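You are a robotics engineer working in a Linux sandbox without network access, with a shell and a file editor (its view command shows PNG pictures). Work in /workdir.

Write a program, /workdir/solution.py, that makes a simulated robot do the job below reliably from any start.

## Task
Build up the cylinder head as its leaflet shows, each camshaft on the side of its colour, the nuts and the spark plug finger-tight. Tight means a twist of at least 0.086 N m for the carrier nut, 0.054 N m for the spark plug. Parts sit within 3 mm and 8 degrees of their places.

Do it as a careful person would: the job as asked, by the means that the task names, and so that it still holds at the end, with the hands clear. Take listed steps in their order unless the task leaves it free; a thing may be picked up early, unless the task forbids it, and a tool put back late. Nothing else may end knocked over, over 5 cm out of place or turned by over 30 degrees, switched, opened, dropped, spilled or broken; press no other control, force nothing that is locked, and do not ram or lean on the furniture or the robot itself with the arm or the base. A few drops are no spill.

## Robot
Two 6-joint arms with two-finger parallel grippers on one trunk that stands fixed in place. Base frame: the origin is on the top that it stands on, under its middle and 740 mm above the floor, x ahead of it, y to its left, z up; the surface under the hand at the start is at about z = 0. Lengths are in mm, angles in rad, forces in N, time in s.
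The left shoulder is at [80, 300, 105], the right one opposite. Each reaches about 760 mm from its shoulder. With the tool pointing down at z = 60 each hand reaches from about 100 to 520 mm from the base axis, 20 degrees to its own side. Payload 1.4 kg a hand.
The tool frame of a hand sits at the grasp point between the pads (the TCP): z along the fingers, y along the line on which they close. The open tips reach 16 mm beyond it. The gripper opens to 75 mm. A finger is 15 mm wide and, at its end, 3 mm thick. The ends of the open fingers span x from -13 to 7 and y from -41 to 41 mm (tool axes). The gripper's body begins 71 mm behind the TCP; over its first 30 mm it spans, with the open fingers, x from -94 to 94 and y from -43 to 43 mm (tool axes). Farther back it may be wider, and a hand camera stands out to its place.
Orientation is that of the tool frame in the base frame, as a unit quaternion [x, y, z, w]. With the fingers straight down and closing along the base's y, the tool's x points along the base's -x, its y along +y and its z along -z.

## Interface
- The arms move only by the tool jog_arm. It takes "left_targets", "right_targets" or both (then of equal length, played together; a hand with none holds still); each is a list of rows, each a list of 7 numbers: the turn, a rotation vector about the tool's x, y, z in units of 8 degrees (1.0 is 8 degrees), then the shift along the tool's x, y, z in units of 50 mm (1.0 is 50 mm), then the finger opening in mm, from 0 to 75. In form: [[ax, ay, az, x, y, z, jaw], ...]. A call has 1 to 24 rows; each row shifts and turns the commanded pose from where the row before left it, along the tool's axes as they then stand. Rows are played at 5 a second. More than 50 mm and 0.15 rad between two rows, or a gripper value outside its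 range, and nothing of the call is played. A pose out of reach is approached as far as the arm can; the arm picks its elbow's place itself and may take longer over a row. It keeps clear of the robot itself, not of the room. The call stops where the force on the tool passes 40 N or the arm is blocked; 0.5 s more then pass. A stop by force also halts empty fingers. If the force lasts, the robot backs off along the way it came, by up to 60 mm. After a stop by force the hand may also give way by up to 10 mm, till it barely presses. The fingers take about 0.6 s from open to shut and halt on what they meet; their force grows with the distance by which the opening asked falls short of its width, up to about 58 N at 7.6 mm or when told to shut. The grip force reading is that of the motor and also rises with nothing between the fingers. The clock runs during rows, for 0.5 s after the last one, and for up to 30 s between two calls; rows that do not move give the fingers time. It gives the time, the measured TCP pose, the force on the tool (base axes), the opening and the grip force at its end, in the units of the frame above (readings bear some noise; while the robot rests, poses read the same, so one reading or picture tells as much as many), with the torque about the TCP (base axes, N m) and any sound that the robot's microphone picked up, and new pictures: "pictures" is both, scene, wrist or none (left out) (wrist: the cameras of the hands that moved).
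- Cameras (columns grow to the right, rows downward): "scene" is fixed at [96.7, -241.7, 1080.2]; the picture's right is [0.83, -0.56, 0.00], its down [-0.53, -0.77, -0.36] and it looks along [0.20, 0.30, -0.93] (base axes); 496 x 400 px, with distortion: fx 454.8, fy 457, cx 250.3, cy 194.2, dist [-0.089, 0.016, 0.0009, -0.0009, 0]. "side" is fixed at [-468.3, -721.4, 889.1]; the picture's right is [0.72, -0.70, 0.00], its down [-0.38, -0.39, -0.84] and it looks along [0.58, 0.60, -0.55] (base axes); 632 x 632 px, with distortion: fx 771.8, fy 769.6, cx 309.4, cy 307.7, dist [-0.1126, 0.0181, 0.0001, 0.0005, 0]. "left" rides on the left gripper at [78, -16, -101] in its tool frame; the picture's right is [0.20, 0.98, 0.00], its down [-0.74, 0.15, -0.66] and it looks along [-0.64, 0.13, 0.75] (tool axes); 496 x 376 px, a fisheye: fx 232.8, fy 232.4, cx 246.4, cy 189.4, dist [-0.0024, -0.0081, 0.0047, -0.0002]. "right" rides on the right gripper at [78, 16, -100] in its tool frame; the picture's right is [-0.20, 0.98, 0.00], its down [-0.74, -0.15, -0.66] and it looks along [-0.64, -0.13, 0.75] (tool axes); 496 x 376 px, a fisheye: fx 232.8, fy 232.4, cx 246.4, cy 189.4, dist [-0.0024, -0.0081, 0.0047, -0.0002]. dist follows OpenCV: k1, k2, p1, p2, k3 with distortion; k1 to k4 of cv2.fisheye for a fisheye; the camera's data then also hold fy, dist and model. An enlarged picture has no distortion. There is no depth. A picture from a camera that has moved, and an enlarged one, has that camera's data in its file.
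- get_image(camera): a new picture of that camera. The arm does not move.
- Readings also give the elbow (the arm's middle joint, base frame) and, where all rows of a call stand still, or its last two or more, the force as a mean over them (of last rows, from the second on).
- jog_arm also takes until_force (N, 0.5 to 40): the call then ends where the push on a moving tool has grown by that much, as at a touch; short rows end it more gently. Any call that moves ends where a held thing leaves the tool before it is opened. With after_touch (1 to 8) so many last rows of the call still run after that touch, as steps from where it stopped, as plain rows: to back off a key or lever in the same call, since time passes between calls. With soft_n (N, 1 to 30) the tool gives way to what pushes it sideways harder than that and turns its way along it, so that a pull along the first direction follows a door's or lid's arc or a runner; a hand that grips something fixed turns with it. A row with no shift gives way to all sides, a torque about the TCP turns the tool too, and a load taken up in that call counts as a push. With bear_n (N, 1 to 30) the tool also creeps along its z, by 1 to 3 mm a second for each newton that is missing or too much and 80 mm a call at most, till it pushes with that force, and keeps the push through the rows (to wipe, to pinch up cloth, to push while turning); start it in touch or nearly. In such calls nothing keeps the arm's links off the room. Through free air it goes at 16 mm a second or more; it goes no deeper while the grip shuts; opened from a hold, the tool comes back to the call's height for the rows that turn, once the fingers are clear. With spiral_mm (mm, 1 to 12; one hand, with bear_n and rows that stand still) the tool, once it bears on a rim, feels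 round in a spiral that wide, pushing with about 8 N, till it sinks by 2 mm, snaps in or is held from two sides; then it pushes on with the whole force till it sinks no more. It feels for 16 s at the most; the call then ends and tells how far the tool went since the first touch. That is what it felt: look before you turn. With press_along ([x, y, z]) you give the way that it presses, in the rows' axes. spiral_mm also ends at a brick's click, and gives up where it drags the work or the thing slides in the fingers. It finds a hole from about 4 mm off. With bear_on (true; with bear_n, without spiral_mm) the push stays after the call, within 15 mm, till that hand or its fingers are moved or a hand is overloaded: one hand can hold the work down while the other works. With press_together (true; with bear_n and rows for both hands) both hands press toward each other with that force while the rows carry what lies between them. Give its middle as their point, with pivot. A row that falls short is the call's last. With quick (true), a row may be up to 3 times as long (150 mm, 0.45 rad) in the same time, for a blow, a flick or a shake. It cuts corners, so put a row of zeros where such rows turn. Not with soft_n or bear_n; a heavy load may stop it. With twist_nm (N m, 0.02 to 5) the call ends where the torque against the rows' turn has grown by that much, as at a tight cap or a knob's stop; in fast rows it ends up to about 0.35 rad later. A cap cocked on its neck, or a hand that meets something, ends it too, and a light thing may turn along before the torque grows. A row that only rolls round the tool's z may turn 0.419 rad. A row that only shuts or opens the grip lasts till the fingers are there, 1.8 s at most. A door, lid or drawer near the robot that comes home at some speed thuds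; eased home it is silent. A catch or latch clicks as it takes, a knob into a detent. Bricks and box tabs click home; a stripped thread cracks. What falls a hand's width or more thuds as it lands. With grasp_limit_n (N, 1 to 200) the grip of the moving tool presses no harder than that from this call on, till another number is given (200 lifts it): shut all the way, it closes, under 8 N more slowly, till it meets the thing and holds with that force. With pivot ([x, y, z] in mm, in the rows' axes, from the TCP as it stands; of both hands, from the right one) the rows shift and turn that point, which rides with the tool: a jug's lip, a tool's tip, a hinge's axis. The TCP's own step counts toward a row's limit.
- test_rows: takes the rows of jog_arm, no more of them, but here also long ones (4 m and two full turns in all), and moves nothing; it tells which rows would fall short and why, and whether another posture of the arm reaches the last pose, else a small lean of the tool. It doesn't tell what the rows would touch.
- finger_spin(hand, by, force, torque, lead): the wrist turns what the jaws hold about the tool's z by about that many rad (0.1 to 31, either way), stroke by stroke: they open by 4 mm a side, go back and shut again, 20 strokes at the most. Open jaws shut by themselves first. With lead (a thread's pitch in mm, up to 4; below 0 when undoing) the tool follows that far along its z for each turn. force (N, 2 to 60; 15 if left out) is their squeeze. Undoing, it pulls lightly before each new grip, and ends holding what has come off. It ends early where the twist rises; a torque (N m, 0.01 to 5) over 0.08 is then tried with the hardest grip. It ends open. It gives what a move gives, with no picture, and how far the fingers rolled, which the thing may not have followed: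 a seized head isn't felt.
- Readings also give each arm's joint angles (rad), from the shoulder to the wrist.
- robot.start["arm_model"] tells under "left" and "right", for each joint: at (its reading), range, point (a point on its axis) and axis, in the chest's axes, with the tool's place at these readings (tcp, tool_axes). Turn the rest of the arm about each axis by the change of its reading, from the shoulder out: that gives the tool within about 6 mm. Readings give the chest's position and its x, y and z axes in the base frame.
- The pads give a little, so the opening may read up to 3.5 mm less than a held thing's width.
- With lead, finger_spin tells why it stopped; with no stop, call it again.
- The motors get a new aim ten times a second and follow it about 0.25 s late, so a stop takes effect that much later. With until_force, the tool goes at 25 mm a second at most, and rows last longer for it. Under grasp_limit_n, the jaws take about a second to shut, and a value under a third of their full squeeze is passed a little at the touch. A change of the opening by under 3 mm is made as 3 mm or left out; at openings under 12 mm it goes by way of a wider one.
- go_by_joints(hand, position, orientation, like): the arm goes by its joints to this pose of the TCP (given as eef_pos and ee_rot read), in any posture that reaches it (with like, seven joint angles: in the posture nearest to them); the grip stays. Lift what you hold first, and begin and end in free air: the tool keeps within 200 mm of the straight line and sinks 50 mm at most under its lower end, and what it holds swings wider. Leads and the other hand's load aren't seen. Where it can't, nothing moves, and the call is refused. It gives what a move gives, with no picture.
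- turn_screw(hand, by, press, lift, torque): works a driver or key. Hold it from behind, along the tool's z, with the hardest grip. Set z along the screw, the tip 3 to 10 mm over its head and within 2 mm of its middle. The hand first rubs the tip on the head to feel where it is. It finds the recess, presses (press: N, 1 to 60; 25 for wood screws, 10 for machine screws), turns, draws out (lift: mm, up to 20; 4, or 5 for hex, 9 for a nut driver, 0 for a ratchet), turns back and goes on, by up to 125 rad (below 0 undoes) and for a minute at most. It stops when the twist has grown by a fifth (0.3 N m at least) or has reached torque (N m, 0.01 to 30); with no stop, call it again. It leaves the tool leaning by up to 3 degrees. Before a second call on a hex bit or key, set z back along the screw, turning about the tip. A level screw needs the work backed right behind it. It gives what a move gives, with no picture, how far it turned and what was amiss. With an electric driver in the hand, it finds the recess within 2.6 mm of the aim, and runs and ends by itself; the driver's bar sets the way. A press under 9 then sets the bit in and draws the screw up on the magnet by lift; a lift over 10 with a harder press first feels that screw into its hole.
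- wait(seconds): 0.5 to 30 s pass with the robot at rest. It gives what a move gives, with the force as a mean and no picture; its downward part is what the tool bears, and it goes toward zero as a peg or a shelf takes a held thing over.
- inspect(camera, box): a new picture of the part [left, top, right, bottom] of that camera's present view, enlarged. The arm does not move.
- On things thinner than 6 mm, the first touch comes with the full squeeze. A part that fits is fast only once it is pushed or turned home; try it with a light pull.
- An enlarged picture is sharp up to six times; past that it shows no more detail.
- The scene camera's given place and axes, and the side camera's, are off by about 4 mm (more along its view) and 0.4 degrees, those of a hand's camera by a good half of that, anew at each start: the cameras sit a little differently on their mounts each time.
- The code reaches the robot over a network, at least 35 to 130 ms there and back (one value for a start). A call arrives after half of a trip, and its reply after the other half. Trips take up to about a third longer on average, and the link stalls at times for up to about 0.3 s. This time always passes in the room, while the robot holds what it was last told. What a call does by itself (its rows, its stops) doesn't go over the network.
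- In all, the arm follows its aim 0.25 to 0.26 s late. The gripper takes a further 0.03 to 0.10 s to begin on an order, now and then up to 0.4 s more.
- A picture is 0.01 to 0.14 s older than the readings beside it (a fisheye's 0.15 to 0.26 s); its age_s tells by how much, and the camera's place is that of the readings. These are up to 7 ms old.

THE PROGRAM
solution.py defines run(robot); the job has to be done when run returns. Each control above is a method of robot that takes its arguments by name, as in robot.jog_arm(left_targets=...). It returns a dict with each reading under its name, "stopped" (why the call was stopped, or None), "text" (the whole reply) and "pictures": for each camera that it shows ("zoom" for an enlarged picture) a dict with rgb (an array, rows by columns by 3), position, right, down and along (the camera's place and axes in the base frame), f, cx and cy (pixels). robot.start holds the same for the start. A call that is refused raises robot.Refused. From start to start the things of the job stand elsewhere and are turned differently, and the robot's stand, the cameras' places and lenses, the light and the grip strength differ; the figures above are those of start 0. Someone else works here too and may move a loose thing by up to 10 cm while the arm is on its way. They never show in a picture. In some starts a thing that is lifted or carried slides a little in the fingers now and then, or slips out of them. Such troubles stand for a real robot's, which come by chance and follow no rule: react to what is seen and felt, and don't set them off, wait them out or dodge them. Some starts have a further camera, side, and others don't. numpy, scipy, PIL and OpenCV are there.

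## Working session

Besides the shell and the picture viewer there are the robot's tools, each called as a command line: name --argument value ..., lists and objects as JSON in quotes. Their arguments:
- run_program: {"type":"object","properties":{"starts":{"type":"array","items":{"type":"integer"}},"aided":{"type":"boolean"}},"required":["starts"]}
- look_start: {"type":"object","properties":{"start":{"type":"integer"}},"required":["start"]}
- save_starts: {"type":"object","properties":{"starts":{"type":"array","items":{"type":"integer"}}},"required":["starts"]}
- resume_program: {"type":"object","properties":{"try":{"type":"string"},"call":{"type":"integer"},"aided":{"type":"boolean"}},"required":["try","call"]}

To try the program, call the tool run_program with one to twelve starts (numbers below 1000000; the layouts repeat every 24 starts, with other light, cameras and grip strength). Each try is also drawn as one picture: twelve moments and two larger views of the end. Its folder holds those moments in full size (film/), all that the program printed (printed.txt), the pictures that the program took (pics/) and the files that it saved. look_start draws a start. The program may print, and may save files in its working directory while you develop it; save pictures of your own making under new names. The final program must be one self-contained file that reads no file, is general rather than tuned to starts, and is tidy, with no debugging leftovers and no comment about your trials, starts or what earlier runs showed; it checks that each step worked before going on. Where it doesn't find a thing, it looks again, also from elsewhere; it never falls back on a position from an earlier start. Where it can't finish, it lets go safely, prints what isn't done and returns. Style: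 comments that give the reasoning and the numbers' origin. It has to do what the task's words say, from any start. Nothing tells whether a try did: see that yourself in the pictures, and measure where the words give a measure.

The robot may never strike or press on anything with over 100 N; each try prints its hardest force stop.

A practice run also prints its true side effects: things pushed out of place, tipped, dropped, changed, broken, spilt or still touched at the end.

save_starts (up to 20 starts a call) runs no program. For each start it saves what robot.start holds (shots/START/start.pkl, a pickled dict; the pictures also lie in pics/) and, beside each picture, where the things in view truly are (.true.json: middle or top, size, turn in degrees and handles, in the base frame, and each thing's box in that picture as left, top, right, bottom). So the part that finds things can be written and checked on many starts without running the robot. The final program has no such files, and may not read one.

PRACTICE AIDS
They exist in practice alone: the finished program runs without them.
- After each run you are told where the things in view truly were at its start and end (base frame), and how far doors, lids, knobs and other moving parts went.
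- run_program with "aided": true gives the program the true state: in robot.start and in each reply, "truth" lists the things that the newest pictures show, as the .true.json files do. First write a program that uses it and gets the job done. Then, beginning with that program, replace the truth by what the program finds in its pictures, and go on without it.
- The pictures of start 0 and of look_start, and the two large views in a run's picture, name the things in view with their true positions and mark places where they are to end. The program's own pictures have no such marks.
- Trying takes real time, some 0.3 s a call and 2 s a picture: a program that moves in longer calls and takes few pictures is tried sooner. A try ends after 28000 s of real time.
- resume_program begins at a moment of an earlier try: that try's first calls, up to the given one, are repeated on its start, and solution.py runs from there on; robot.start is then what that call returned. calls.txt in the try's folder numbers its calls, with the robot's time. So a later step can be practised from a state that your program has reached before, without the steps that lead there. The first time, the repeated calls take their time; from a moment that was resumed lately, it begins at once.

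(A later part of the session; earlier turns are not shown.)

```bash
cd /workdir; cat src/80_job.py | head -420
```

```text
# ---------------------------------------------------------------------------
# The job.
# ---------------------------------------------------------------------------
# The leaflet's steps in their order: kind, colour, and the seat in the head's frame.
STEPS = ([(TAPPET, None, shift(a * VALVE_X, b * VALVE_Y, 62.0)) for a in (1, -1) for b in SIGNS]
         + [(PLUG, None, shift(z=62.2))]
         + [(DOWEL, None, shift(0, b * WALL_Y, 87.0)) for b in SIGNS]
         + [(CAMSHAFT, "blue", shift(VALVE_X, 0, WALL_TOP)), (CAMSHAFT, "red", shift(-VALVE_X, 0, WALL_TOP))]
         + [(CARRIER, None, shift(0, b * WALL_Y, WALL_TOP)) for b in SIGNS]
         + [(NUT, None, shift(a * STUD_X, b * WALL_Y, 116.0)) for a, b in ((1, -1), (-1, 1), (1, 1), (-1, -1))])
TUCKED = np.array([0, -0.2, 1.3, 1.45, 0, 0])     # the hand is 300 mm up, over everything on the bench
PARKED = np.array([2.1, 0.2, 1.2, 1.3, 0, 0])     # the left arm, behind the bench and out of the cameras' way
# A thread counts as tight once it takes this much more twist (N m) than it did running free: over
# both 0.086 and 0.054, and under the 0.2 at which the fingers slip on the plug's insulator.
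TIGHT_TWIST = 0.12
FREE_TWIST = 0.08                                 # what the wrist's own friction reads as
TRIES = 30


class Job:
    def __init__(self, robot):
        self.robot = robot
        self.arms = [Arm(robot, name) for name in ("left", "right")]
        self.arm = None                           # the one that is out; the other one is parked
        self.eye, self.world = None, None
        self.done, self.attempt = [], None        # the steps, and the tool's pose for the move in hand
        self.trouble = None                       # what last went wrong

    # -- getting about -----------------------------------------------------------------------
    def swing(self, arm, outward):
        """Between the parking place and the tucked pose, high over the bench."""
        side = np.array([1 if arm.name == "left" else -1, 1, 1, 1, 1, 1])
        aside = side * np.r_[1.7, TUCKED[1:]]
        marks = [aside, TUCKED] if outward else [np.r_[arm.q[0], TUCKED[1:]], aside, side * PARKED]
        arm.follow(joint_lines(arm, [arm.q] + marks, 38.0))

    def park(self):
        arm = self.arm
        if arm:
            arm.bias = np.eye(4)
            arm.follow(route(arm, np.r_[arm.q[0], TUCKED[1:]], self.world.space()))
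            self.swing(arm, False)
            self.arm = None

    def use(self, arm):
        if arm is not self.arm:
            self.park()
            self.arm = arm
            self.swing(arm, True)
        if not arm.calibrated:
            self.calibrate()

    def go(self, T):
        arm = self.arm
        arm.bias = np.eye(4)
        q = leant(arm, T)
        if q is None:
            raise Trouble(f"the {arm.name} arm does not reach so far")
        arm.follow(route(arm, q, self.world.space()))

    def rise(self, by, learn=0):
        """Up and away, as far as the arm can."""
        arm = self.arm
        if abs(apply(arm.pose, TIPS)[2] + by / 2 - arm.base[2]) < 30 and (arm.part or abs(arm.pose[2, 1]) < 0.07):
            return arm.heave(by)
        for height in np.arange(by, 0, -4.0):
            goal = raised(arm, arm.pose, height, empty=not arm.part)
            if goal is not None and arm.line(goal):
                return arm.move(goal, 8.0, learn)

    # -- getting to know the place -----------------------------------------------------------
    def begin(self):
        for arm in self.arms:
            # A hand may start right beside the head, so it first goes straight up.
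            start = arm.pose
            arm.follow([q for z in range(15, 130, 15) if (q := lifted(arm, start, z)) is not None] or [arm.q])
            arm.anchor()
            self.swing(arm, False)
        fixed = [FixedCamera(self.robot, name) for name in ("scene", "side") if name in self.robot.start["pictures"]]
        for eye in fixed + self.arms + fixed:
            if eye in self.arms:
                self.swing(eye, True)
            head = spot_head(eye)
            if eye in self.arms:
                self.swing(eye, False)
            if head is not None:
                break
        else:
            raise Impasse("no camera shows the cylinder head")
        self.eye = eye if eye in fixed else fixed[0]
        self.world = World(Bench(head, spot_leaflet(self.eye, head)), self.arms)
        self.overview()
        # The bare head shows its edges best, so the right arm is calibrated now if it may be wanted.
        for arm in self.arms[::-1]:
            if arm.reach(head[:3, 3]) < 600:
                self.persist(lambda: self.use(arm) or True, 1)
        self.find(lambda: not any(map(self.world.lacks, KINDS)), 12)

    def calibrate(self):
        """Look at the head from poses that differ in the wrist's roll and pitch, and in the arm's reach."""
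        arm, world, head = self.arm, self.world, self.world.head
        azimuth, reach = arm.azimuth(head[:3, 3]), arm.reach(head[:3, 3])
        sightings, mounted = [], False
        for other in self.arms:                   # the fixed camera's error is the same for both
            if other.calibrated:
                arm.foot = arm.base + (other.foot - other.base) * (1, 1, 0)
        # Two spare poses stand in for views that fail.
        for roll, lean, back, z in ((0, 0.15, 60, 168), (1.2, 0.15, 0, 168), (-1.0, 0.15, 50, 168), (0, 0.6, 130, 135),
                                    (0, -0.1, -10, 200), (0.5, 0.3, 90, 180), (-0.5, 0.3, 90, 180)):
            if len(sightings) == 5:
                break
            try:
                self.go(tool_down(arm.around(azimuth, np.clip(reach - back, 190, 450), z), azimuth + roll, lean))
                mounted = mounted or find_mount(arm)
                view = arm.look(apply(head, HEAD_MIDDLE), 105 if sightings else 125)
            except Trouble as e:
                log(" cal failed", str(e))  # DEV
                continue
            view.screens += world.landmark(bare=True)[1]
            support, seen = sight_head(view, arm.pose, head, len(sightings))
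            show(view, [(HEAD, seen)], f"cal {support:.2f}")  # DEV
            log(" cal", arm.name, mounted, support, to_step(inv(head) @ seen) * [1, 1, 1, 57, 57, 57])  # DEV
            if support > 0.7:
                sightings.append((arm.sagged(arm.q), inv(view.camera) @ seen))
                solve_offsets(arm, sightings, head)
        if len(sightings) < 3:
            raise Trouble(f"the {arm.name} hand's camera does not make out the head")
        arm.calibrated = True
        log(" offsets", arm.offsets * 1e3, "foot", arm.foot - arm.base)  # DEV

    def overview(self):
        """Survey the bench with the fixed camera, the arms out of its way."""
        self.park()
        views = [self.eye.look(middle, 150) for middle in tiles(self.eye, self.world.places[::2], 150)]
        for view in filter(None, views):
            view.screens = [arm.limbs() for arm in self.arms]
        self.world.survey(list(filter(None, views)))

    def vantages(self, places, chances):
        """Poses from which a hand's camera sees some places, as (worth, arm, joints), the best first."""
        found, space, screens = [], self.world.space(), self.world.screens()
        for arm, out, aside, roll in itertools.product(self.arms, (230, 320, 410, 500), (-0.3, 0, 0.3),
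                                                       (0, -0.8, 0.8, -1.5, 1.5)):
            azimuth = arm.azimuth(places.mean(axis=0)) + aside
            q = leant(arm, tool_down(arm.around(azimuth, out, 160), azimuth + roll, 0.1))
            if q is None or abs(out - arm.reach(places.mean(axis=0))) > 300:
                continue
            T = arm.pose_at(q)
            camera = T @ arm.mount
            seen = in_sight(self.robot, arm.name, camera, places, 25)
            if seen.any() and space.clearance(hand_solids(arm, 75), T) > 18:
                seen &= unhidden(screens + [(hand_shape(round(arm.gap)), T)], camera[:3, 3], places, 6.0)
                worth = chances[seen] @ np.minimum(300 / norm(places[seen] - camera[:3, 3]), 1)
                found.append((worth * (1 - 0.03 * abs(roll)) * (1 if arm is self.arms[0] else 0.5), arm, q))
        return sorted(found, key=lambda f: -f[0])

    def find(self, found, looks):
        """Look about until something is found: where it most likely is, and each time from elsewhere."""
        used = []
        for count in range(looks):
            if found():
                break
            if count % 12 == 6 and self.done:
                self.overview()
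                continue
            places, chances = self.world.likeliest()
            for _, arm, q in [v for v in self.vantages(places, chances)
                              if all(np.abs(v[2] - other).max() > 0.2 for other in used)][:3]:
                used.append(q)
                try:
                    self.use(arm)
                    self.go(arm.pose_at(q))
                    # A long thing is often cut off by the border of the closer picture.
                    wide = any(self.world.lacks(kind) for kind in KINDS if kind.long)
                    views = [arm.look(places.mean(axis=0), radius) for radius in (115, 200)[:1 + wide]]
                except Trouble:
                    continue
                log(" look", arm.name, places.mean(axis=0).round(), chances.sum())  # DEV
                known = list(self.world.parts)
                self.world.survey(views)
                # From afar, any long edge may pass for a part that lies askew.
                for part in [p for p in self.world.parts if p not in known and p.kind.long and self.world.lost]:
                    with suppress(Trouble):
                        self.pinpoint(part, 14)
                show(views[-1], [(p.kind.outline, p.pose) for p in self.world.parts], "find")  # DEV
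                break
            self.world.discount(places)
        return found()

    # -- close looks -------------------------------------------------------------------------
    def register(self, point=None, radius=105, bare=False):
        """Look at the head, and take it that the hand is off by as much as the head seems to be.

        Without a point it looks at all of the head that is in view, and allows for a larger error.
        """
        arm, head, wide = self.arm, self.world.head, point is None
        shape, screens = self.world.landmark(bare)
        if wide:
            points = apply(head, HEAD.points)
            points = points[in_sight(self.robot, arm.name, arm.camera, points, 20)]
            if len(points) < 50:
                raise Trouble("the head is not in view")
            point = points.mean(axis=0)
        view = arm.look(point, radius)
        view.screens += screens
        if wide:
            support, seen, _ = search(view, shape, [head], 6, lambda T: doubt(T, [3, 3, 3, 0.01, 0.01, 0.01], shift(*point)),
                                      apply(inv(head), point), False, 2)[0]
        else:
            seen, _ = fit([view], shape, head, doubt(head, [1, 1, 1, 0.003, 0.003, 0.003], arm.pose),
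                          (1.5, 1.0, 0.6, 0.4, 0.3))
            support = view.support(shape, seen)[0]
        show(view, [(shape, seen)], f"head {support:.2f}")  # DEV
        log("   head", support, view.support(shape, seen)[1], apply(head @ inv(seen), point) - point)  # DEV
        if support > 0.55:
            arm.bias = head @ inv(seen) @ arm.bias
        elif wide:
            raise Trouble("the head is not made out")
        else:
            self.register()

    def examine(self, part, reach, seat=None):
        """Measure where a part is. Tells whether it was made out."""
        arm, kind, before = self.arm, part.kind, part.pose
        view = arm.look(part.middle, kind.radius + reach + 5)
        view.screens += self.world.screens(part)
        on_head = self.world.on_head(part.middle)
        support, seen = locate(view, kind, before, reach, part.askew, on_head)
        show(view, [(kind.shape, seen), (kind.shape, before)][:1], f"part {support:.2f}", kind.name, before)  # DEV
        log("   part", support, apply(seen, kind.middle) - part.middle, to_step(inv(before) @ seen)[3:] / DEG, true(kind, seen))  # DEV
        if support < kind.least:
            return False
        part.pose = seen
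        if kind is CAMSHAFT:
            return True
        if seat is not None:
            # A picture hardly tells how far off a part is, but it is on the seat's axis.
            eye = view.camera[:3, 3]
            ray = part.middle - eye
            slide = ray * (ray[:2] @ (seat[:2, 3] - eye[:2]) / (ray[:2] @ ray[:2]) - 1)
            if norm(slide) < 7:
                part.pose = shift(*slide) @ part.pose
        elif not (on_head or part.askew and (abs(seen[2, 0]) > 2.5 * DEG or part.middle[2] > 16)):
            # It stands at a known height; what seems otherwise is the arm's error.
            fix = shift(z=(kind.middle if part.askew else apply(before, kind.middle))[2] - part.middle[2])
            arm.bias, part.pose = fix @ arm.bias, fix @ part.pose
        return True

    def miss(self, part):
        self.world.lose(part)
        raise Trouble(f"the {part.kind.name} is not where it was")

    def pinpoint(self, part, reach):
        """Measure a part that is to be handled. One that is not there is struck off."""
        if not self.examine(part, reach):
            self.miss(part)

    def confirm(self, part, seat, there=True):
        """Measure how a part lies on the head; if that is unclear, from two other sides too."""
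        arm = self.arm
        for turn in (0, 0.9, -0.9):
            with suppress(Trouble):
                if turn or not there:
                    self.go(tool_down((*part.middle[:2], 172), arm.azimuth(part.middle) + turn, 0.15))
                    self.register()
                self.register(part.middle, 75)
                if self.examine(part, 5, seat):
                    part.checked = True
                    log("  confirm", part.kind.name, offset(part, seat)[0], offset(part, seat)[1] / DEG)  # DEV
                    return
        self.miss(part)

    def check_hold(self, fresh=False):
        """Make sure that the part is in the fingers, and measure how; it may have slid."""
        arm = self.arm
        if arm.gap >= 4:
            support, hold, as_was = locate_held(arm)
            log("   held", support, as_was, arm.gap, to_step(shift(z=-10) @ hold @ inv(arm.hold) @ shift(z=10)) * [1, 1, 1, 57, 57, 57], true(arm.part.kind, arm.pose @ hold))  # DEV
            # The first measure, against the plain table, is the better one unless it clearly fails.
            if support > arm.part.kind.least and (fresh or support > as_was + 0.1):
                arm.hold = hold
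        if arm.gap < 4:
            raise Trouble(f"the {arm.part.kind.name} has slipped out")

    # -- handling ----------------------------------------------------------------------------
    def approach(self, part, grasp, within):
        """Bring the open fingers to just over a part."""
        arm = self.arm
        above = over(arm, part.kind, part.pose, part.pose @ grasp.pose, spare=8 * DEG)
        if above is None:
            raise Trouble(f"the {part.kind.name} is just out of reach")
        if norm(arm.error(above, TIPS)[:3]) > 10:
            arm.move(above)
        arm.settle(above, TIPS, within, 4.0, 1.5 * DEG, 2.5 * DEG, clear=True)

    def fetch(self, part, seat):
        """Take a part, unless a close look first shows that it has to be planned again."""
        station = Plan(self.world, self.arms, part, seat).taking()
        if station is None:
            # The others go first, which may clear the way. Then it is sought afresh, for it may not be what it seemed.
            stuck(part, seat, None)  # DEV
            part.tries += 3
            if part.tries > 7:
                self.world.lose(part)
            raise Trouble(f"no hand can take the {part.kind.name} where it lies")
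        arm, kind, grasp = station.arm, part.kind, station.grasp
        log(" fetch", kind.name, part.middle.round(), arm.name, "grasp", (kind.grasps + kind.last_resorts).index(grasp), station.cost, station.total)  # DEV
        if not arm.calibrated:
            return self.use(arm)
        self.use(arm)
        part.pose, arm.jaw = station.place, station.opening
        self.attempt = T = part.pose @ grasp.pose
        self.go(over(arm, kind, part.pose, T, HOVER))
        if self.world.on_head(part.middle):
            self.register()
        self.pinpoint(part, 14)
        change = to_step(inv(T) @ part.pose @ grasp.pose)
        if norm(change[:3]) > 7 or norm(change[3:]) > 6 * DEG:
            return
        self.approach(part, grasp, 1.5)
        self.pinpoint(part, 4)
        self.approach(part, grasp, 1.2)
        T = part.pose @ grasp.pose
        arm.move(shift(z=1) @ T, 6.0, 0)
        # Friction alone leaves the hand up to 6 mm high.
        if arm.error(T, TIPS)[2] > -9:
            arm.settle(T, TIPS, 1.2, 0.9, 1.5 * DEG, 2.5 * DEG, 7)
        if arm.error(T, TIPS)[2] < -3:
            raise Trouble(f"the fingers landed on something by the {kind.name}")
        arm.grip(0)
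        log("   grasp", arm.error(T, TIPS)[:3], "gap", arm.gap, arm.reply[arm.name + "_grip_force"])  # DEV
        # The pads give by up to 3.5 mm; a nut is 2 mm wider over its corners, and a lobe is not round.
        least, most = (2 * LOBE_BASE, grasp.width + 2.5) if kind is CAMSHAFT else (grasp.width, grasp.width + 0.7)
        if not least - 3.6 < arm.gap < most:
            arm.release(station.opening)
            raise Trouble(f"the fingers did not close on the {kind.name} as planned")
        # The jaws have centred the part and squared it to themselves.
        arm.load(part, from_step(to_step(inv(arm.pose) @ T) * (1, 0, 1, 0, 1, 0)) @ inv(grasp.closed.pose))
        part.checked, part.misses, part.origin = False, 0, inv(arm.bias) @ arm.pose @ arm.hold
        self.world.lost = [p for p in self.world.lost if self.world.lacks(p.kind)]
        self.world.parts.remove(part)
        # What the arm falls short by as it lifts is the part's weight.
        self.rise(station.site.rise + 8 * (kind is CAMSHAFT), 0.9 if kind.long else 0)
        log("   load", (arm.centre - arm.unloaded[0]) * 1e3)  # DEV
        self.check_hold(fresh=True)

    def gauge(self, hole):
        """A picture leaves open by 3 mm how far off the plug's end is; a touch on the rim of its hole tells."""
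        arm = self.arm
        # The rim is from 5.3 to 12.8 mm out.
        rim = shift(*9 * unit(np.cross(EZ, hole[:3, 3] - arm.camera[:3, 3]))) @ hole
        arm.move(shift(z=7) @ rim @ inv(arm.hold), 6.0)
        self.register(hole[:3, 3], 62)
        arm.heave(-11 - (arm.pose @ arm.hold - rim)[2, 3])
        plug = arm.pose @ arm.hold
        ray = unit(plug[:3, 3] - arm.camera[:3, 3])
        slide = (rim - plug)[2, 3] / ray[2]
        log("   gauge", slide, ray, true(PLUG, plug), true(PLUG, shift(*slide * ray) @ plug))  # DEV
        if abs(slide) < 8:
            arm.hold = inv(arm.pose) @ shift(*slide * ray) @ plug
        arm.heave(5)

    def aim(self, place):
        """Bring the held part to a pose just over the head, by what the camera sees of the head."""
        arm, kind = self.arm, self.arm.part.kind
        goal, point = place @ inv(arm.hold), arm.hold[:3, 3]
        turn = 0.35 * DEG if kind.long else 2 * DEG             # 0.4 mm at a carrier's stud holes
        arm.move(shift(z=2) @ goal, 6.0)
        for _ in range(4):
            arm.settle(goal, point, 0.35, 1.2, 1.0 * DEG, turn, 10)
            self.register(place[:3, 3] - 8 * EZ, max(62, kind.radius + 10), bare=True)
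            error = arm.error(goal, point)
            log("   aim", error[:3], error[3:] / DEG)  # DEV
            if norm(error[:2]) < 0.5 and abs(error[5]) < 1.3 * turn:
                break

    def lower(self, place, start, enough):
        """Let the held part down from start mm over a pose. Tells whether it came to within enough of it."""
        arm = self.arm
        goal, point = place @ inv(arm.hold), arm.hold[:3, 3]
        for z in np.arange(start - 3.5, -20, -3.5):
            arm.move(shift(z=z) @ goal, 6.0, 0)
            height = -arm.error(goal, point)[2]
            log("    z", z, -arm.error(goal, point)[:3], arm.reply[arm.name + "_ft_force"], true(arm.part.kind, arm.pose @ arm.hold))  # DEV
            # The arm gives 2 mm to the newton: 3 mm is a touch, 11 mm a push that a chamfer turns aside.
            if height - z > (3.0 if height < enough else 11.0):
                break
        return height < enough

    def let_go(self, opening):
        arm, part = self.arm, self.arm.part
        part.pose = arm.pose @ arm.hold
        log("   unload", (arm.centre - arm.unloaded[0]) * 1e3, (arm.width - arm.unloaded[1]) * 1e3)  # DEV
        arm.unload()
        self.world.parts.append(part)
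        arm.release(opening)
        before = apply(arm.pose, TIPS)  # DEV
        self.rise(overhead(part.kind, part.pose, arm.pose) + 3)
        log("   risen", apply(arm.pose, TIPS) - before)  # DEV

    def set_down(self, place, opening, rack=None):
        """Lay the held part on the table, in the camshafts' rest or back where it came from."""
        arm, part = self.arm, self.arm.part
        high = 16.0 if rack or part.kind is PLUG else 8.0     # over the V-blocks, or the stand's boss
        self.go(shift(z=high + 14) @ place @ inv(arm.hold))
        if rack:
            place = inv(rack.pose) @ place
            self.examine(rack, 14)                # if the shaft hides it, it is taken to be where it was
            place = rack.pose @ place
        self.check_hold()
        above = shift(z=high) @ place @ inv(arm.hold)
        arm.move(above, 6.0)
        arm.settle(above, arm.hold[:3, 3], 1.2, 3.0, 1.5 * DEG, 1.5 * DEG)
        self.lower(place, high, 4.0)
        self.let_go(opening)
        part.pose = place
        if part.kind is CARRIER:                  # one that was let go on an edge has fallen flat
            roll = wrap(math.atan2(place[2, 1], place[2, 2]) / DEG, 90)
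```

```bash
cd /workdir; sed -n 420,640p src/80_job.py
```

```text
            roll = wrap(math.atan2(place[2, 1], place[2, 2]) / DEG, 90)
            part.pose = place @ rolled(-roll)
            part.pose[2, 3] += 9 - part.middle[2]
        if arm is not self.arms[0]:               # it would be in the left arm's way
            self.park()

    def deliver(self, seat):
        """Put the held part into its seat or, failing that, down where it can be taken better."""
        arm, part, kind = self.arm, self.arm.part, self.arm.part.kind
        part.pose = arm.pose @ arm.hold if kind is not CAMSHAFT else part.pose
        plan = Plan(self.world, self.arms, part, seat)
        station = plan.delivery(arm, Grasp(inv(arm.hold), arm.gap + 1.5), direct=part.misses < 5)
        log(" deliver", "seat" if station.site is plan.goal else station.place[:3, 3].round(), station.cost, station.stroke / DEG, camshaft_roll(station.place) / DEG)  # DEV
        self.attempt = station.place @ inv(arm.hold)
        if station.site is not plan.goal:
            return self.set_down(station.place, station.opening, station.site.rack)
        place = shift(z=-plan.end * (not kind.thread)) @ station.place
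        start = kind.entry + 2.5 - (place[2, 3] - seat[2, 3])
        if norm((arm.pose @ arm.hold)[:3, 3] - place[:3, 3]) > start + 20:
            self.go(shift(z=start + 20) @ place @ inv(arm.hold))
        # The picture is least sure along its line of sight, so later tries are spread that way.
        along = unit((place[:3, 3] - arm.camera[:3, 3]) * (1, 1, 0))
        place = shift(*along * (0, 0, 0.7, -0.7, 0, 1.3, -1.3)[part.misses % 7]) @ place
        self.register()
        self.check_hold()
        if kind is PLUG:
            self.gauge(shift(z=kind.entry - plan.end) @ place)
        self.aim(shift(z=start) @ place)
        arm.heave(start - 7 - (arm.pose @ arm.hold - place)[2, 3])
        log("    dip", start - 7, (arm.pose @ arm.hold - place)[:3, 3], true(kind, arm.pose @ arm.hold))  # DEV
        if not self.lower(place, start - 7, kind.drop) and not kind.thread:
            self.check_hold()                     # if it has slid just now, it only seems too high
        if (arm.pose @ arm.hold - place)[2, 3] > kind.drop:
            arm.move(shift(z=start + 8) @ place @ inv(arm.hold), 6.0, 0)
            raise Trouble(f"the {kind.name} did not go in")
        if kind is CAMSHAFT:
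            arm.move(shift(*seat[:3, :3] @ (-2.0, 0, -0.7)) @ arm.pose, 6.0, 0)
            log("    z side", -arm.error(place @ inv(arm.hold), arm.hold[:3, 3])[:3], true(kind, arm.pose @ arm.hold))  # DEV
        if station.stroke:
            # The thread only catches under a light push, and has to before the part is let go.
            self.turn(place, arm.hold, (-3.0, 0), (-3.4, station.stroke))
        self.let_go(station.opening)
        self.confirm(part, seat)

    def turn(self, place, hold, start, end, jaw=None):
        """Turn the hand about a part's axis, between two (height, clockwise angle) pairs."""
        arm = self.arm
        marks = np.linspace(start, end, int(abs(end[1] - start[1]) / (7.9 * DEG)) + 2)[1:]
        path = [arm.joints_for(place @ shift(z=z) @ rot_z(-angle) @ inv(hold), 0.01) for z, angle in marks]
        if any(q is None for q in path):
            raise Trouble("the wrist cannot make the stroke")
        arm.follow(path, 0.4 * (arm.gap > 17 and jaw is None), jaw)

    def tighten(self, part, seat):
        """Screw a part home stroke by stroke, till it is down and resists."""
        station = Plan(self.world, self.arms, part, seat).screwing()
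        arm, kind, place, stroke = station.arm, part.kind, station.place, station.stroke
        log(" tighten", arm.name, "grasp", kind.grasps.index(station.grasp), station.cost, stroke / DEG)  # DEV
        self.use(arm)
        travel, pitch = kind.thread
        hold, lead = inv(station.grasp.pose), pitch * stroke / (2 * np.pi)
        height = offset(part, seat)[0][2]
        arm.jaw = opening = station.opening + 2               # room for a nut's corners
        T = shift(z=height) @ place @ station.grasp.pose
        self.attempt, part.pose = T, shift(z=height) @ place
        self.go(shift(z=overhead(kind, part.pose, T) + 8) @ T)
        self.register()
        self.approach(part, station.grasp, 1.2)
        arm.move(T, 6.0, 0)
        twists, firm = [FREE_TWIST] * 3, False
        for count in range(int(2 * travel / lead) + 6):
            arm.settle(shift(z=height) @ place @ inv(hold), hold[:3, 3], 1.3, 1.3, 2 * DEG, 4 * DEG, 4)
            if count % 5 == 4:
                part.pose = shift(z=height) @ place
                self.register(part.middle, 75)
                self.examine(part, 5, seat)
                log("  height", offset(part, seat)[0])  # DEV
                height = max(offset(part, seat)[0][2], 0.0)
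            press = 3.0 if height > travel - pitch else 0.5
            # Near the end the stroke is made in short steps, to feel the twist rise before the jaws slip.
            marks = np.linspace((height - press, 0), (height - press - lead, stroke),
                                2 if height > lead + 0.7 else round(stroke / (15 * DEG)) + 1)
            for start, end in zip(marks, marks[1:]):
                self.turn(place, hold, start, end, jaw=0 if arm.jaw else None)
                twists.append(arm.reply[arm.name + "_moment"][2])
                log("    turn", count, height, end[1] / DEG, -arm.error(place @ shift(z=end[0]) @ rot_z(-end[1]) @ inv(hold), hold[:3, 3])[:3], "M", twists[-1], "gap", arm.gap)  # DEV
                # One reading is only good to 0.03 N m, so three are taken together.
                firm = np.mean(twists[-3:]) > min(np.median(twists), 1.5 * FREE_TWIST) + TIGHT_TWIST
                if firm:
                    break
            if arm.gap < 4:
                raise Trouble(f"the fingers lost the {kind.name}")
            height = max(height - lead, 0.0)
            arm.release(opening)
            if firm:
                break
            self.turn(place, hold, (height, end[1]), (height, 0))
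        part.pose = shift(z=height) @ place
        self.rise(overhead(kind, part.pose, arm.pose) + 3)
        self.confirm(part, seat)
        part.tight = firm and offset(part, seat)[0][2] < 1.2
        if not part.tight:
            raise Trouble(f"the {kind.name} did not screw home")

    def recover(self):
        """After a step has failed: note what the hand holds, get it into free air and know its command."""
        arm = self.arm
        if self.attempt is not None:
            self.world.failures.append(self.attempt)
        if arm is None:
            return
        if not arm.sure:
            self.rise(25)
            arm.anchor()
        if arm.part:
            arm.part.misses += 1
        if arm.part and arm.gap < 4:
            arm.part.pose = arm.pose @ arm.hold
            self.world.lose(arm.part)
            arm.unload()
        if not arm.part:
            if arm.jaw == 0:
                arm.release(max(arm.gap + 9, 20))
            self.rise(25)

    # -- the steps ---------------------------------------------------------------------------
    def advance(self, kind, colour, seat):
        """Make the next move toward filling a seat. Tells whether it is filled."""
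        world = self.world
        if self.arm and self.arm.part:
            return self.deliver(seat)
        # A part that has just gone missing is sought first, for it may lie in the way, or in the seat.
        if world.lost and not world.lost[-1].sought:
            self.find(lambda: not world.lacks(kind), 8)
            for part in world.lost:
                part.sought = True
        if not self.find(lambda: world.loose(kind, colour), 40):
            raise Impasse(f"no {kind.name} is to be found")
        part = min(world.loose(kind, colour),
                   key=lambda p: (not world.on_head(p.middle), p.tries // 3, norm(p.middle - seat[:3, 3])))
        away, angle = offset(part, seat)
        if not part.checked and world.on_head(part.middle) and norm(away[:2]) < 8:
            self.use(self.arms[0])
            self.confirm(part, seat, there=False)
        elif kind.thread and norm(away[:2]) < 3 and away[2] < kind.thread[0] + 2:
            part.seated = part.tight
            if not part.tight:
                self.tighten(part, seat)
        # Of the 3 mm and 8 degrees that the task allows, some is left for the measure's own error.
        elif norm(away[:2]) < 2.4 and -3 < away[2] < 1.8 and angle < 5.5 * DEG:
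            part.seated = True
        else:
            part.tries += 1
            self.fetch(part, seat)
        if part.seated:
            part.pose = seat @ shift(*away[:2]) if kind.long else seat
        return part.seated

    def persist(self, move, tries):
        """Make a move again and again, whatever goes wrong in it, till it tells that it is through."""
        for _ in range(tries):
            try:
                self.attempt = None
                if move():
                    return True
            except Trouble as trouble:
                log("TROUBLE", str(trouble))  # DEV
                self.trouble = str(trouble)
                with suppress(Trouble):
                    self.recover()
        return False

    def install(self, step):
        kind, colour, seat = step
        log("STEP", len(self.done), kind.name)  # DEV
        self.trouble = "it would not stay in its seat"
        if not self.persist(lambda: self.advance(kind, colour, self.world.head @ seat), TRIES):
            raise Impasse(f"a {kind.name} could not be fitted ({self.trouble})")
        self.done.append(step)

    def leave(self):
        """Make the next move toward empty hands and parked arms. Tells whether they are."""
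        arm = self.arm
        if arm and arm.part:
            self.set_down(arm.part.origin, arm.gap + 9)
        self.park()
        return True


def run(robot):
    job = Job(robot)
    try:
        job.begin()
        for step in STEPS:
            job.install(step)
    except (Impasse, Trouble) as reason:
        print(f"Stopped: {reason}.")
    if not job.persist(job.leave, 4):
        print(f"The arms could not be cleared away: {job.trouble}.")
    left = Counter(f"{colour or ''} {kind.name}".strip() for kind, colour, _ in STEPS[len(job.done):])
    print("Not done: " + ", ".join(f"{n} x {name}" for name, n in left.items()) if left else "The head is built up.")
```

```bash
cd /workdir; cat src/55_kinds.py src/70_plan.py
```

```text
# ---------------------------------------------------------------------------
# The kinds of parts: how each can lie, how it can be held, how it is seated.
# ---------------------------------------------------------------------------
SPINS = [rot_z(k * 15 * DEG) for k in range(24)]
ANY_SPIN = [(0.0, T) for T in SPINS]
# Far off, the fingers have to lean outward; close to the arm's foot, inward.
PITCHES = (0.1, 0.25, 0.4, 0.55, 0.7, 0.85, -0.1, -0.3, -0.45, -0.6, -0.75)


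class Grasp:
    """The tool's pose in a part's frame, the width it closes on, and how much less it is liked.

    One that comes at the part askew turns into the grasp closed, as the jaws square the part to themselves.
    """

    def __init__(self, T, width, cost=0.0, closed=None):
        self.pose, self.width, self.cost, self.closed = T, width, cost, closed or self


def pinch(floor, pitch):
    """A pinch across y, the fingers pitched toward x, their lowest corner at the height floor."""
    return tool_down((0, 0, floor + BLADE_FRONT * abs(math.sin(pitch))), 0, pitch) @ shift(z=-TIP_Z)


def upright_grasps(floor, width):
    return [Grasp(pinch(floor, pitch), width, 3 * (pitch - 0.2) ** 2) for pitch in PITCHES]


def rolled(degrees, height=9.0):
    """A carrier's turn about its length, which is a bar 18 mm square."""
    return shift(z=height) @ rot_x(degrees * DEG) @ shift(z=-height)


def carrier_grasps():
    """Pinches of the middle, from any face. One that has fallen over is held high, to leave room to topple it.

    Where a carrier lies close beside the head, the hand has to lean away from that.
    """
    grasps = upright_grasps(4.0, 18.0)
    for face in (0, 90, 180, -90):
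        for plain in upright_grasps(10.0 if face else 8.0, 18.0):
            square = Grasp(rolled(face) @ plain.pose, 18.0, plain.cost)
            grasps += [square] * bool(face)
            grasps += [Grasp(rolled(face) @ rolled(roll, 13) @ plain.pose, 18.0, plain.cost + 2 + abs(roll) / 5, square)
                       for roll in (15, -15, 25, -25)]
    return grasps


def camshaft_grasps(depth=7.0, pitches=(0.0, 0.2, 0.4), slides=(0.0,)):
    """Pinches of a lobe to a depth past the axis, from any side of it and with the camera toward either end."""
    grasps = []
    # The jaws meet the base circle, or one of them the nose's very end. From its flank they may squeeze it round.
    plain, flanks = (0, 12, 22, 32, 80, 90, 100, 148, 164, 180), (46, 62, 115, 130)
    for angle in sorted({wrap(side * angle, 360) for angle in plain + flanks for side in SIGNS}):
        roll = angle * DEG
        nose = -LOBE_RISE * math.sin(roll)
        low, high = min(-LOBE_BASE, nose - LOBE_NOSE), max(LOBE_BASE, nose + LOBE_NOSE)
        floor = -depth if high - low < 2 * LOBE_BASE + 0.1 else min(-depth, LOBE_RISE * math.cos(roll) - 3.5)
        for y, slide, side, pitch in itertools.product((VALVE_Y, -VALVE_Y), slides, SIGNS, pitches):
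            T = rot_y(roll) @ shift((low + high) / 2, y + slide) @ rot_z(side * np.pi / 2) @ pinch(floor, pitch)
            # The lobe nearer the sprocket is at the centre of mass; held by the other, the shaft tips.
            cost = abs(pitch) + (y < 0) * 5 + (high - low - 2 * LOBE_BASE) / 5 + 6 * (abs(angle) in flanks)
            grasps.append(Grasp(T, high - low, cost + abs(slide) / 4))
    return grasps


class Kind:
    """What all parts of a kind share.

    shape and outline are a fine and a quick model; least is the share of their edges that a
    picture must bear out (shiny steel shows fewer of them); turns leave a part as it was; seatings are
    the (cost, turn) with which it may sit in its seat; entry is how far above that seat it
    first meets the head, and drop from how far above it may be let go; thread is (how far it screws down, its pitch).
    """

    def __init__(self, name, count, shape, outline, least, middle, grasps=(), turns=(np.eye(4),), seatings=(),
                 entry=0.0, drop=1.8, thread=None):
        self.name, self.count, self.shape, self.outline, self.least = name, count, shape, outline, least
        self.middle, self.radius = np.array(middle, float), norm(shape.corners - middle).max()
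        self.grasps, self.turns, self.seatings, self.entry, self.thread = grasps, turns, seatings, entry, thread
        self.drop, self.long = drop, self.radius > 50
        self.rests, self.falls = [], []
        self.last_resorts = []                    # further grasps, for a part that has fallen into a tight spot

    def rest(self, turn=np.eye(4), period=0, raised=0.0, fallen=False):
        """Add a way to lie, which looks the same again after period degrees about the vertical."""
        corners = apply(turn, self.shape.corners)
        x, y, _ = apply(turn, self.middle)
        (self.falls if fallen else self.rests).append(
            (shift(-x, -y, raised - corners[:, 2].min()) @ turn, period * DEG))
        return self


TAPPET = Kind("tappet", 4, tappet_shape(1.5), tappet_shape(2.5), 0.5, (0, 0, 11), upright_grasps(14.0, 26.0),
              SPINS, ANY_SPIN, 17.5, 6.0).rest()
PLUG = Kind("spark plug", 1, plug_shape(1.5), plug_shape(2.5), 0.42, (0, 0, 36), upright_grasps(47.0, 10.6),
            SPINS, ANY_SPIN, 10.8, thread=(6.0, 1.0)).rest(raised=11.0)
DOWEL = Kind("dowel", 2, dowel_shape(1.0), dowel_shape(1.5), 0.6, (0, 0, 12), upright_grasps(13.5, 10.0),
             SPINS, ANY_SPIN, 11.0, 4.5).rest()
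CARRIER = Kind("carrier", 2, carrier_shape(2.0), carrier_shape(4.0), 0.6, (0, 0, 9), carrier_grasps(),
               SPINS[::12], ANY_SPIN[::12], 31.0, 4.5).rest(period=180)
CARRIER.rest(rolled(90), 360, 1.1, fallen=True).rest(rolled(180), 180, fallen=True)
NUT = Kind("nut", 4, nut_shape(1.0), nut_shape(1.5, chamfers=False), 0.5, (0, 0, 5.5), upright_grasps(3.2, 12.8),
           SPINS[::4], ANY_SPIN, 13.0, thread=(8.1, 1.25)).rest(period=60)
# Top-heavy on the flat floor of its saddles, a camshaft rolls a millimetre, or 6 degrees, to one side. So it
# is laid against the side that it leans to, and midway between the stops of its two collars.
CAMSHAFT_LEAN = shift(-0.3, -0.3) @ rot_y(-2.5 * DEG)
CAMSHAFT = Kind("camshaft", 2, camshaft_shape(2.0), camshaft_shape(4.0, any_roll=True), 0.32, (0, 9, 0), camshaft_grasps(),
                seatings=[(0.0, CAMSHAFT_LEAN)], entry=8.5, drop=2.2)
CAMSHAFT.rest(rot_x(6.6 * DEG), period=360)
CAMSHAFT.last_resorts = camshaft_grasps(4.0, (-0.25, 0.1, 0.35, 0.6, 0.8), (0, -5, 5))
CAMSHAFT_ANY_ROLL = camshaft_shape(2.0, any_roll=True)
RACK = Kind("camshaft rest", 1, rack_shape(3.0), rack_shape(5.0), 0.55, (0, 0, 10)).rest(period=180)
RACK_SLOTS = [turn @ shift(x, 0, 34) for turn in SPINS[::12] for x in (-42, 42)]
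STAND = Kind("plug stand", 1, stand_shape(2.0), stand_shape(4.0), 0.55, (0, 0, 12)).rest(period=180)
KINDS = (CAMSHAFT, RACK, CARRIER, STAND, PLUG, TAPPET, NUT, DOWEL)         # the largest first


class Part(Thing):
    def __init__(self, kind, T, merit, colour, fallen):
        super().__init__(kind.shape, T)
        self.kind, self.colour = kind, colour
        self.merit = merit                        # the share of all its edges that were seen as it was found
        self.checked = self.seated = self.tight = False       # checked: measured against its seat
        self.tries = self.misses = 0              # how often it was gone for, and did not go in
        self.sought = False                       # since it was struck off
        self.origin = None                        # where it was last taken up
        self.askew = fallen or kind is CAMSHAFT   # whether it may lie any way, not just flat on the table

    @property
    def middle(self):
        return apply(self.pose, self.kind.middle)


# ---------------------------------------------------------------------------
# Planning: which hand takes a part, how, and where it puts it. A part that no
# one grasp brings to its seat is set down on the way and taken afresh.
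# ---------------------------------------------------------------------------
HOVER = 25.0                                      # how far the hand stays back for its first look
RELAY_COST = 7.0                                  # a plain move from table to seat costs about 4
# Strokes of the wrist on a thread, in steps of SPINS, and what each costs. A nut's flats come
# round every 60 degrees; for the first stroke alone, less will do.
STROKES = {8: 0.0, 4: 3.0}
FIRST_STROKES = {8: 0.0, 4: 1.5, 2: 4.0, 0: 8.0}
TOPPLE = 30.0                                     # a square bar let go so many degrees off a face falls onto it


def overhead(kind, place, T):
    """How far the tool has to rise from a grasp for its tips to be well over the part."""
    return min(apply(place, kind.shape.corners)[:, 2].max() - apply(T, TIPS)[2] + 7, 34.0)


def over(arm, kind, place, T, back=0.0, spare=0.0):
    """The tool's pose just over a part that it is to take at T; drawn back, that for the first look."""
    return raised(arm, T, overhead(kind, place, T), back, spare)


class Station:
    """One way for a hand to be at a site: its grasp, the part's pose, and the jaws' opening."""

    def __init__(self, cost, site, arm, grasp, place, opening, stroke=0.0):
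        self.cost, self.site, self.arm, self.grasp = cost, site, arm, grasp
        self.place, self.opening, self.stroke = place, opening, stroke
        self.vetted = False

    def allowed(self):
        """Whether the robot lets the hand be here, and 5 mm nearer to itself; asked only close to it."""
        arm, T = self.arm, self.place @ self.grasp.pose
        away = min(T[:2, 3], T[:2, 3] - arm.base[:2], key=norm)
        if norm(away) > 260:
            return True
        gate = leant(arm, tool_down(arm.around(arm.azimuth(T[:3, 3]), 260, 120), arm.azimuth(T[:3, 3])))
        high = leant(arm, shift(z=overhead(self.site.kind, self.place, T)) @ T @ shift(z=-HOVER))
        low, nearer = (arm.joints_for(P, 0.02) for P in (T, shift(*(-5 * unit(away))) @ T))
        if any(q is None for q in (gate, high, low, nearer)):
            return False
        return arm.allowed([*np.linspace(arm.q, gate, 9)[1:], *np.linspace(gate, high, 7)[1:], low, nearer])


class Site:
    """Where a part is taken or put, as the (cost, pose) pairs that it may have there."""

    def __init__(self, world, part, places, taking, rise=20.0, strokes=None):
        self.kind, self.places, self.taking, self.rise, self.strokes = part.kind, places, taking, rise, strokes
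        self.space = world.space(part).near(places[0][1][:3, 3])
        self.screens = world.screens(part)
        self.head = apply(world.head, HEAD_MIDDLE) if world.on_head(places[0][1][:3, 3]) else None
        self.failures = [F for F in world.failures if norm((F - places[0][1])[:3, 3]) < 90]
        self.rack = None                          # what the part is laid in, if not the head
        # Reaching down over a part, the fingers want 6 mm a side; at a pinch, or to let go, 3.5 do.
        self.slacks = ((6.0, 0.0), (3.5, 2.0)) if taking and not strokes else ((3.5, 0.0),)       # and their costs
        self._stations = {}

    def rate(self, arm, grasp, place):
        """The cost and the jaws' opening for one pose of the part; the cost is infinite if it can't be."""
        T = place @ grasp.pose
        if T[2, 2] > -0.42:                       # past 65 degrees the hand's body would meet the table
            return np.inf, 0
        # The head guides a part for some way; elsewhere the hand may soon begin to lean.
        joints = [arm.joints_for(P) for P in (T, shift(z=self.rise if self.head is not None else 10) @ T)]
        if any(q is None for q in joints):
            return np.inf, 0
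        poses = [T] + [over(arm, self.kind, place, T, back) for back in (0, HOVER) * self.taking]
        if any(P is None for P in poses):
            return np.inf, 0
        best = np.inf, 0
        for slack, cost in self.slacks:
            solids = hand_solids(arm, grasp.width + 2 * slack)
            room = min(min(self.space.clearance(solids, P), lowest(solids[-3:], P) - 3) for P in poses[::2])
            if room > 0.8 and lowest(solids, T) > 1.5:
                best = min(best, (cost + 5 / room, grasp.width + 2 * slack))
            if best[0] < 2:
                break
        if best[0] == np.inf:
            return best
        spare = np.minimum(joints - JOINT_LOW, JOINT_HIGH - joints).min()
        # Far out, each joint's error counts for more.
        cost = best[0] + 0.12 / spare + 0.15 * abs(joints[0][5]) + 3 * (1 + T[2, 2]) + (arm.reach(T[:3, 3]) / 450) ** 4
        cost += 4 * angle_between(T[:3, 2], poses[-1][:3, 2])
        cost += 8 * max(0.95 - joints[0][2], 0)    # with the elbow nearly straight, the hand hunts up and down
        # What has failed is not tried in just the same way again.
        cost += sum(1.5 * math.exp(-(norm(step[3:]) / (25 * DEG)) ** 2 - (norm(step[:3]) / 20) ** 2)
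                    for step in (to_step(inv(F) @ T) for F in self.failures))
        if self.head is not None:                 # the camera sees little of what is behind it
            cost += max(apply(inv(T), self.head)[0], 0) / 25
        if self.taking:
            marks = apply(place, self.kind.shape.corners[::len(self.kind.shape.corners) // 11 + 1])
            cost += 5 * (1 - unhidden(self.screens, (poses[2] @ arm.mount)[:3, 3], marks, -1.0).mean())
        return cost, best[1]

    def stations(self, arm, grasp):
        """All ways to be here with a grasp, the best first."""
        if (arm, grasp) not in self._stations:
            rated = [self.rate(arm, grasp, place) for _, place in self.places]
            found = []
            for k, (extra, place) in enumerate(self.places):
                # On a thread the places are the SPINS, and a stroke runs clockwise through them.
                for steps, more in (self.strokes or {0: 0.0}).items():
                    cost = extra + more + np.mean([rated[k - n][0] for n in range(steps + 1)])
                    if cost < np.inf:
                        found.append(Station(cost, self, arm, grasp, place, rated[k][1], steps * 15 * DEG))
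            self._stations[arm, grasp] = sorted(found, key=lambda s: s.cost)
        return self._stations[arm, grasp]

    def cost(self, arm, grasp):
        stations = self.stations(arm, grasp)
        return stations[0].cost if stations else np.inf


def cheapest(choices):
    """The least total of some (other costs, site, arm, grasp), and that choice; rates no more than it must."""
    best = np.inf, None
    for choice in sorted(choices, key=lambda c: c[0]):
        other, site, arm, grasp = choice
        if other >= best[0]:
            break
        if other + site.cost(arm, grasp) < best[0]:
            best = other + site.cost(arm, grasp), choice
    return best


def best_station(choices):
    """The best station of some choices that the robot allows; None if there is none."""
    while (best := cheapest(choices))[1]:
        total, (_, site, arm, grasp) = best
        station = site.stations(arm, grasp)[0]
        if station.vetted or station.allowed():
            station.vetted, station.total = True, total
            return station
        site.stations(arm, grasp).pop(0)
    return None


class Plan:
    """The ways to bring a part to a seat."""

    def __init__(self, world, arms, part, seat):
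        self.world, self.arms, self.part, self.kind = world, arms, part, part.kind
        self.seat = seat
        # The hand's way ends where the thread begins; a plain part falls the last 1.5 mm by itself.
        self.end = self.kind.thread[0] if self.kind.thread else 1.5
        self.goal = Site(world, part, [(cost, seat @ shift(z=self.end) @ turn) for cost, turn in self.kind.seatings],
                         False, self.kind.entry + 6 - self.end, self.kind.thread and FIRST_STROKES)
        self._relays = {}

    @staticmethod
    def arm_cost(arm):
        """The left arm has the head before it; the right one has to be brought out, and calibrated once."""
        return 0.0 if arm.name == "left" else 1.5 if arm.calibrated else 3.0

    @cached_property
    def last_grasps(self):
        """The (cost, arm, grasp) with which the part can be put into its seat."""
        grasps = [(grasp.cost + self.arm_cost(arm) + self.goal.cost(arm, grasp.closed), arm, grasp)
                  for arm in self.arms for grasp in self.kind.grasps]
        return [choice for choice in grasps if choice[0] < np.inf]

    def relay(self, places, extra=0.0, otherwise=np.inf, rack=None, put=None):
        """A site to set the part down at, and the cost from there on. put are its poses as it is let go, if others."""
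        again = Site(self.world, self.part, [(0.0, T) for T in places], True)
        onward = cheapest([(cost, again, arm, grasp) for cost, arm, grasp in self.last_grasps])[0]
        site = Site(self.world, self.part, [(0.0, T) for T in put or places], False)
        site.rack = rack
        return RELAY_COST + extra + min(onward, otherwise), site

    @cached_property
    def rack_relays(self):
        """A camshaft does not roll away in its rest, and there the hand has room to tilt and turn it upright.

        One that is still rolled too far for the last grasp is set down there again.
        """
        space, relays = self.world.space(self.part), []
        for rack in self.world.loose(RACK) * (self.kind is CAMSHAFT):
            for slot in RACK_SLOTS:
                if space.clearance(self.kind.shape.solids, shift(z=8) @ rack.pose @ slot) > 2:
                    relays += [self.relay([rack.pose @ slot @ rot_y(k * 12 * DEG)], 0.0, 15 + 1.5 * abs(k), rack)
                               for k in range(-14, 16)]
        return relays

    def table_relays(self, first, topples):
        """Free spots on the table that both the first arm and the left one reach well.

        A carrier that has fallen over is stood on one edge there, to topple a quarter turn nearer upright.
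        """
        kind, world, left = self.kind, self.world, self.arms[0]
        rest = kind.rests[0][0]
        if kind is CAMSHAFT:                      # on the table it keeps the roll that it has, at best
            rest = rest @ rot_y(camshaft_roll(self.part.pose))
            rest = shift(z=-apply(rest, kind.shape.corners)[:, 2].min()) @ rest
        space, spots, relays = world.space(self.part), [], []
        for spot in sorted(world.places[world.bench.free(world.places, 45)] * (1, 1, 0),
                           key=lambda p: (first.reach(p) - 290) ** 2 + (left.reach(p) - 290) ** 2):
            if (len(spots) < 5 and all(norm(spot - other) > 55 for other in spots) and norm(spot) > 190
                    and min(arm.reach(spot) for arm in self.arms) > 190
                    and norm(space.cloud[:, :2] - spot[:2]).min() > 42):
                spots.append(spot)
        for spot, spin in itertools.product(spots, SPINS[::2] if kind.long else SPINS[:1]):
            T = shift(*spot) @ spin @ rest
            if space.clearance(kind.shape.solids, T) > 14 and world.bench.free(apply(T, kind.shape.corners)).all():
                places = [T @ turn for turn in (kind.turns if kind.long else SPINS)]
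                if kind is CAMSHAFT:
                    relays.append(self.relay(places, 25.0, 40.0 if first is not left else np.inf))
                else:
                    # On its edge its middle is 3.3 mm higher, and the lower finger needs some room to open.
                    tipped = [shift(z=6) @ P @ rolled(side * (90 * topples - 90 + TOPPLE)) for P in places for side in SIGNS]
                    relays.append(self.relay(places, put=topples and tipped))
        return relays

    def onward(self, arm, grasp):
        """The choices of where to set the part down on the way."""
        toward = grasp.closed.pose[:3, 2]
        topples = round(abs(math.atan2(toward[1], -toward[2])) / (90 * DEG)) if self.kind is CARRIER else 0
        if (arm, topples) not in self._relays:    # the plug does not stand by itself
            self._relays[arm, topples] = [] if self.kind is PLUG else self.rack_relays + self.table_relays(arm, topples)
        return [(cost, site, arm, grasp.closed) for cost, site in self._relays[arm, topples] if cost < np.inf]

    def delivery(self, arm, grasp, direct=True):
        """Where to put the part once it is held."""
        station = best_station([(0.0, self.goal, arm, grasp)]) if direct else None
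        if station is None or station.cost > RELAY_COST + 5:
            station = best_station(self.onward(arm, grasp) + [(0.0 if direct else 100.0, self.goal, arm, grasp)])
        if station is None:
            raise Trouble(f"there is nowhere to put the {self.kind.name} as it is held")
        return station

    def taking(self):
        """How to take the part from where it lies; None if no hand can."""
        kind, part = self.kind, self.part
        rise = kind.entry + 5 if self.world.on_head(part.middle) else 20.0
        site = Site(self.world, part, [(0.0, part.pose @ turn) for turn in kind.turns], True, rise)
        for grasps in (kind.grasps, kind.last_resorts):
            takes = [(grasp.cost + self.arm_cost(arm), arm, grasp) for arm in self.arms for grasp in grasps
                     if site.stations(arm, grasp)]
            if grasps is kind.last_resorts:       # it is enough to get the part out; they are too many to follow up
                takes = sorted(takes, key=lambda take: take[0] + site.cost(*take[1:]))[:20]
            choices = [(cost + self.goal.cost(arm, grasp.closed), site, arm, grasp) for cost, arm, grasp in takes]
            station = best_station(choices)
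            if station is None or station.total > RELAY_COST + 8:
                choices += [(cost + cheapest(self.onward(arm, grasp))[0], site, arm, grasp) for cost, arm, grasp in takes]
                station = best_station(choices)
            if station:
                return station
            site.slacks += ((2.2, 6.0),)
        return None

    def screwing(self):
        """How to hold the part, which is on its thread, to turn it home."""
        site = Site(self.world, self.part, [(0.0, self.seat @ spin) for spin in SPINS], True, 20.0, STROKES)
        station = best_station([(grasp.cost + self.arm_cost(arm), site, arm, grasp)
                                for arm in self.arms for grasp in self.kind.grasps])
        if station is None:
            raise Trouble(f"no hand can turn the {self.kind.name}")
        return station
```

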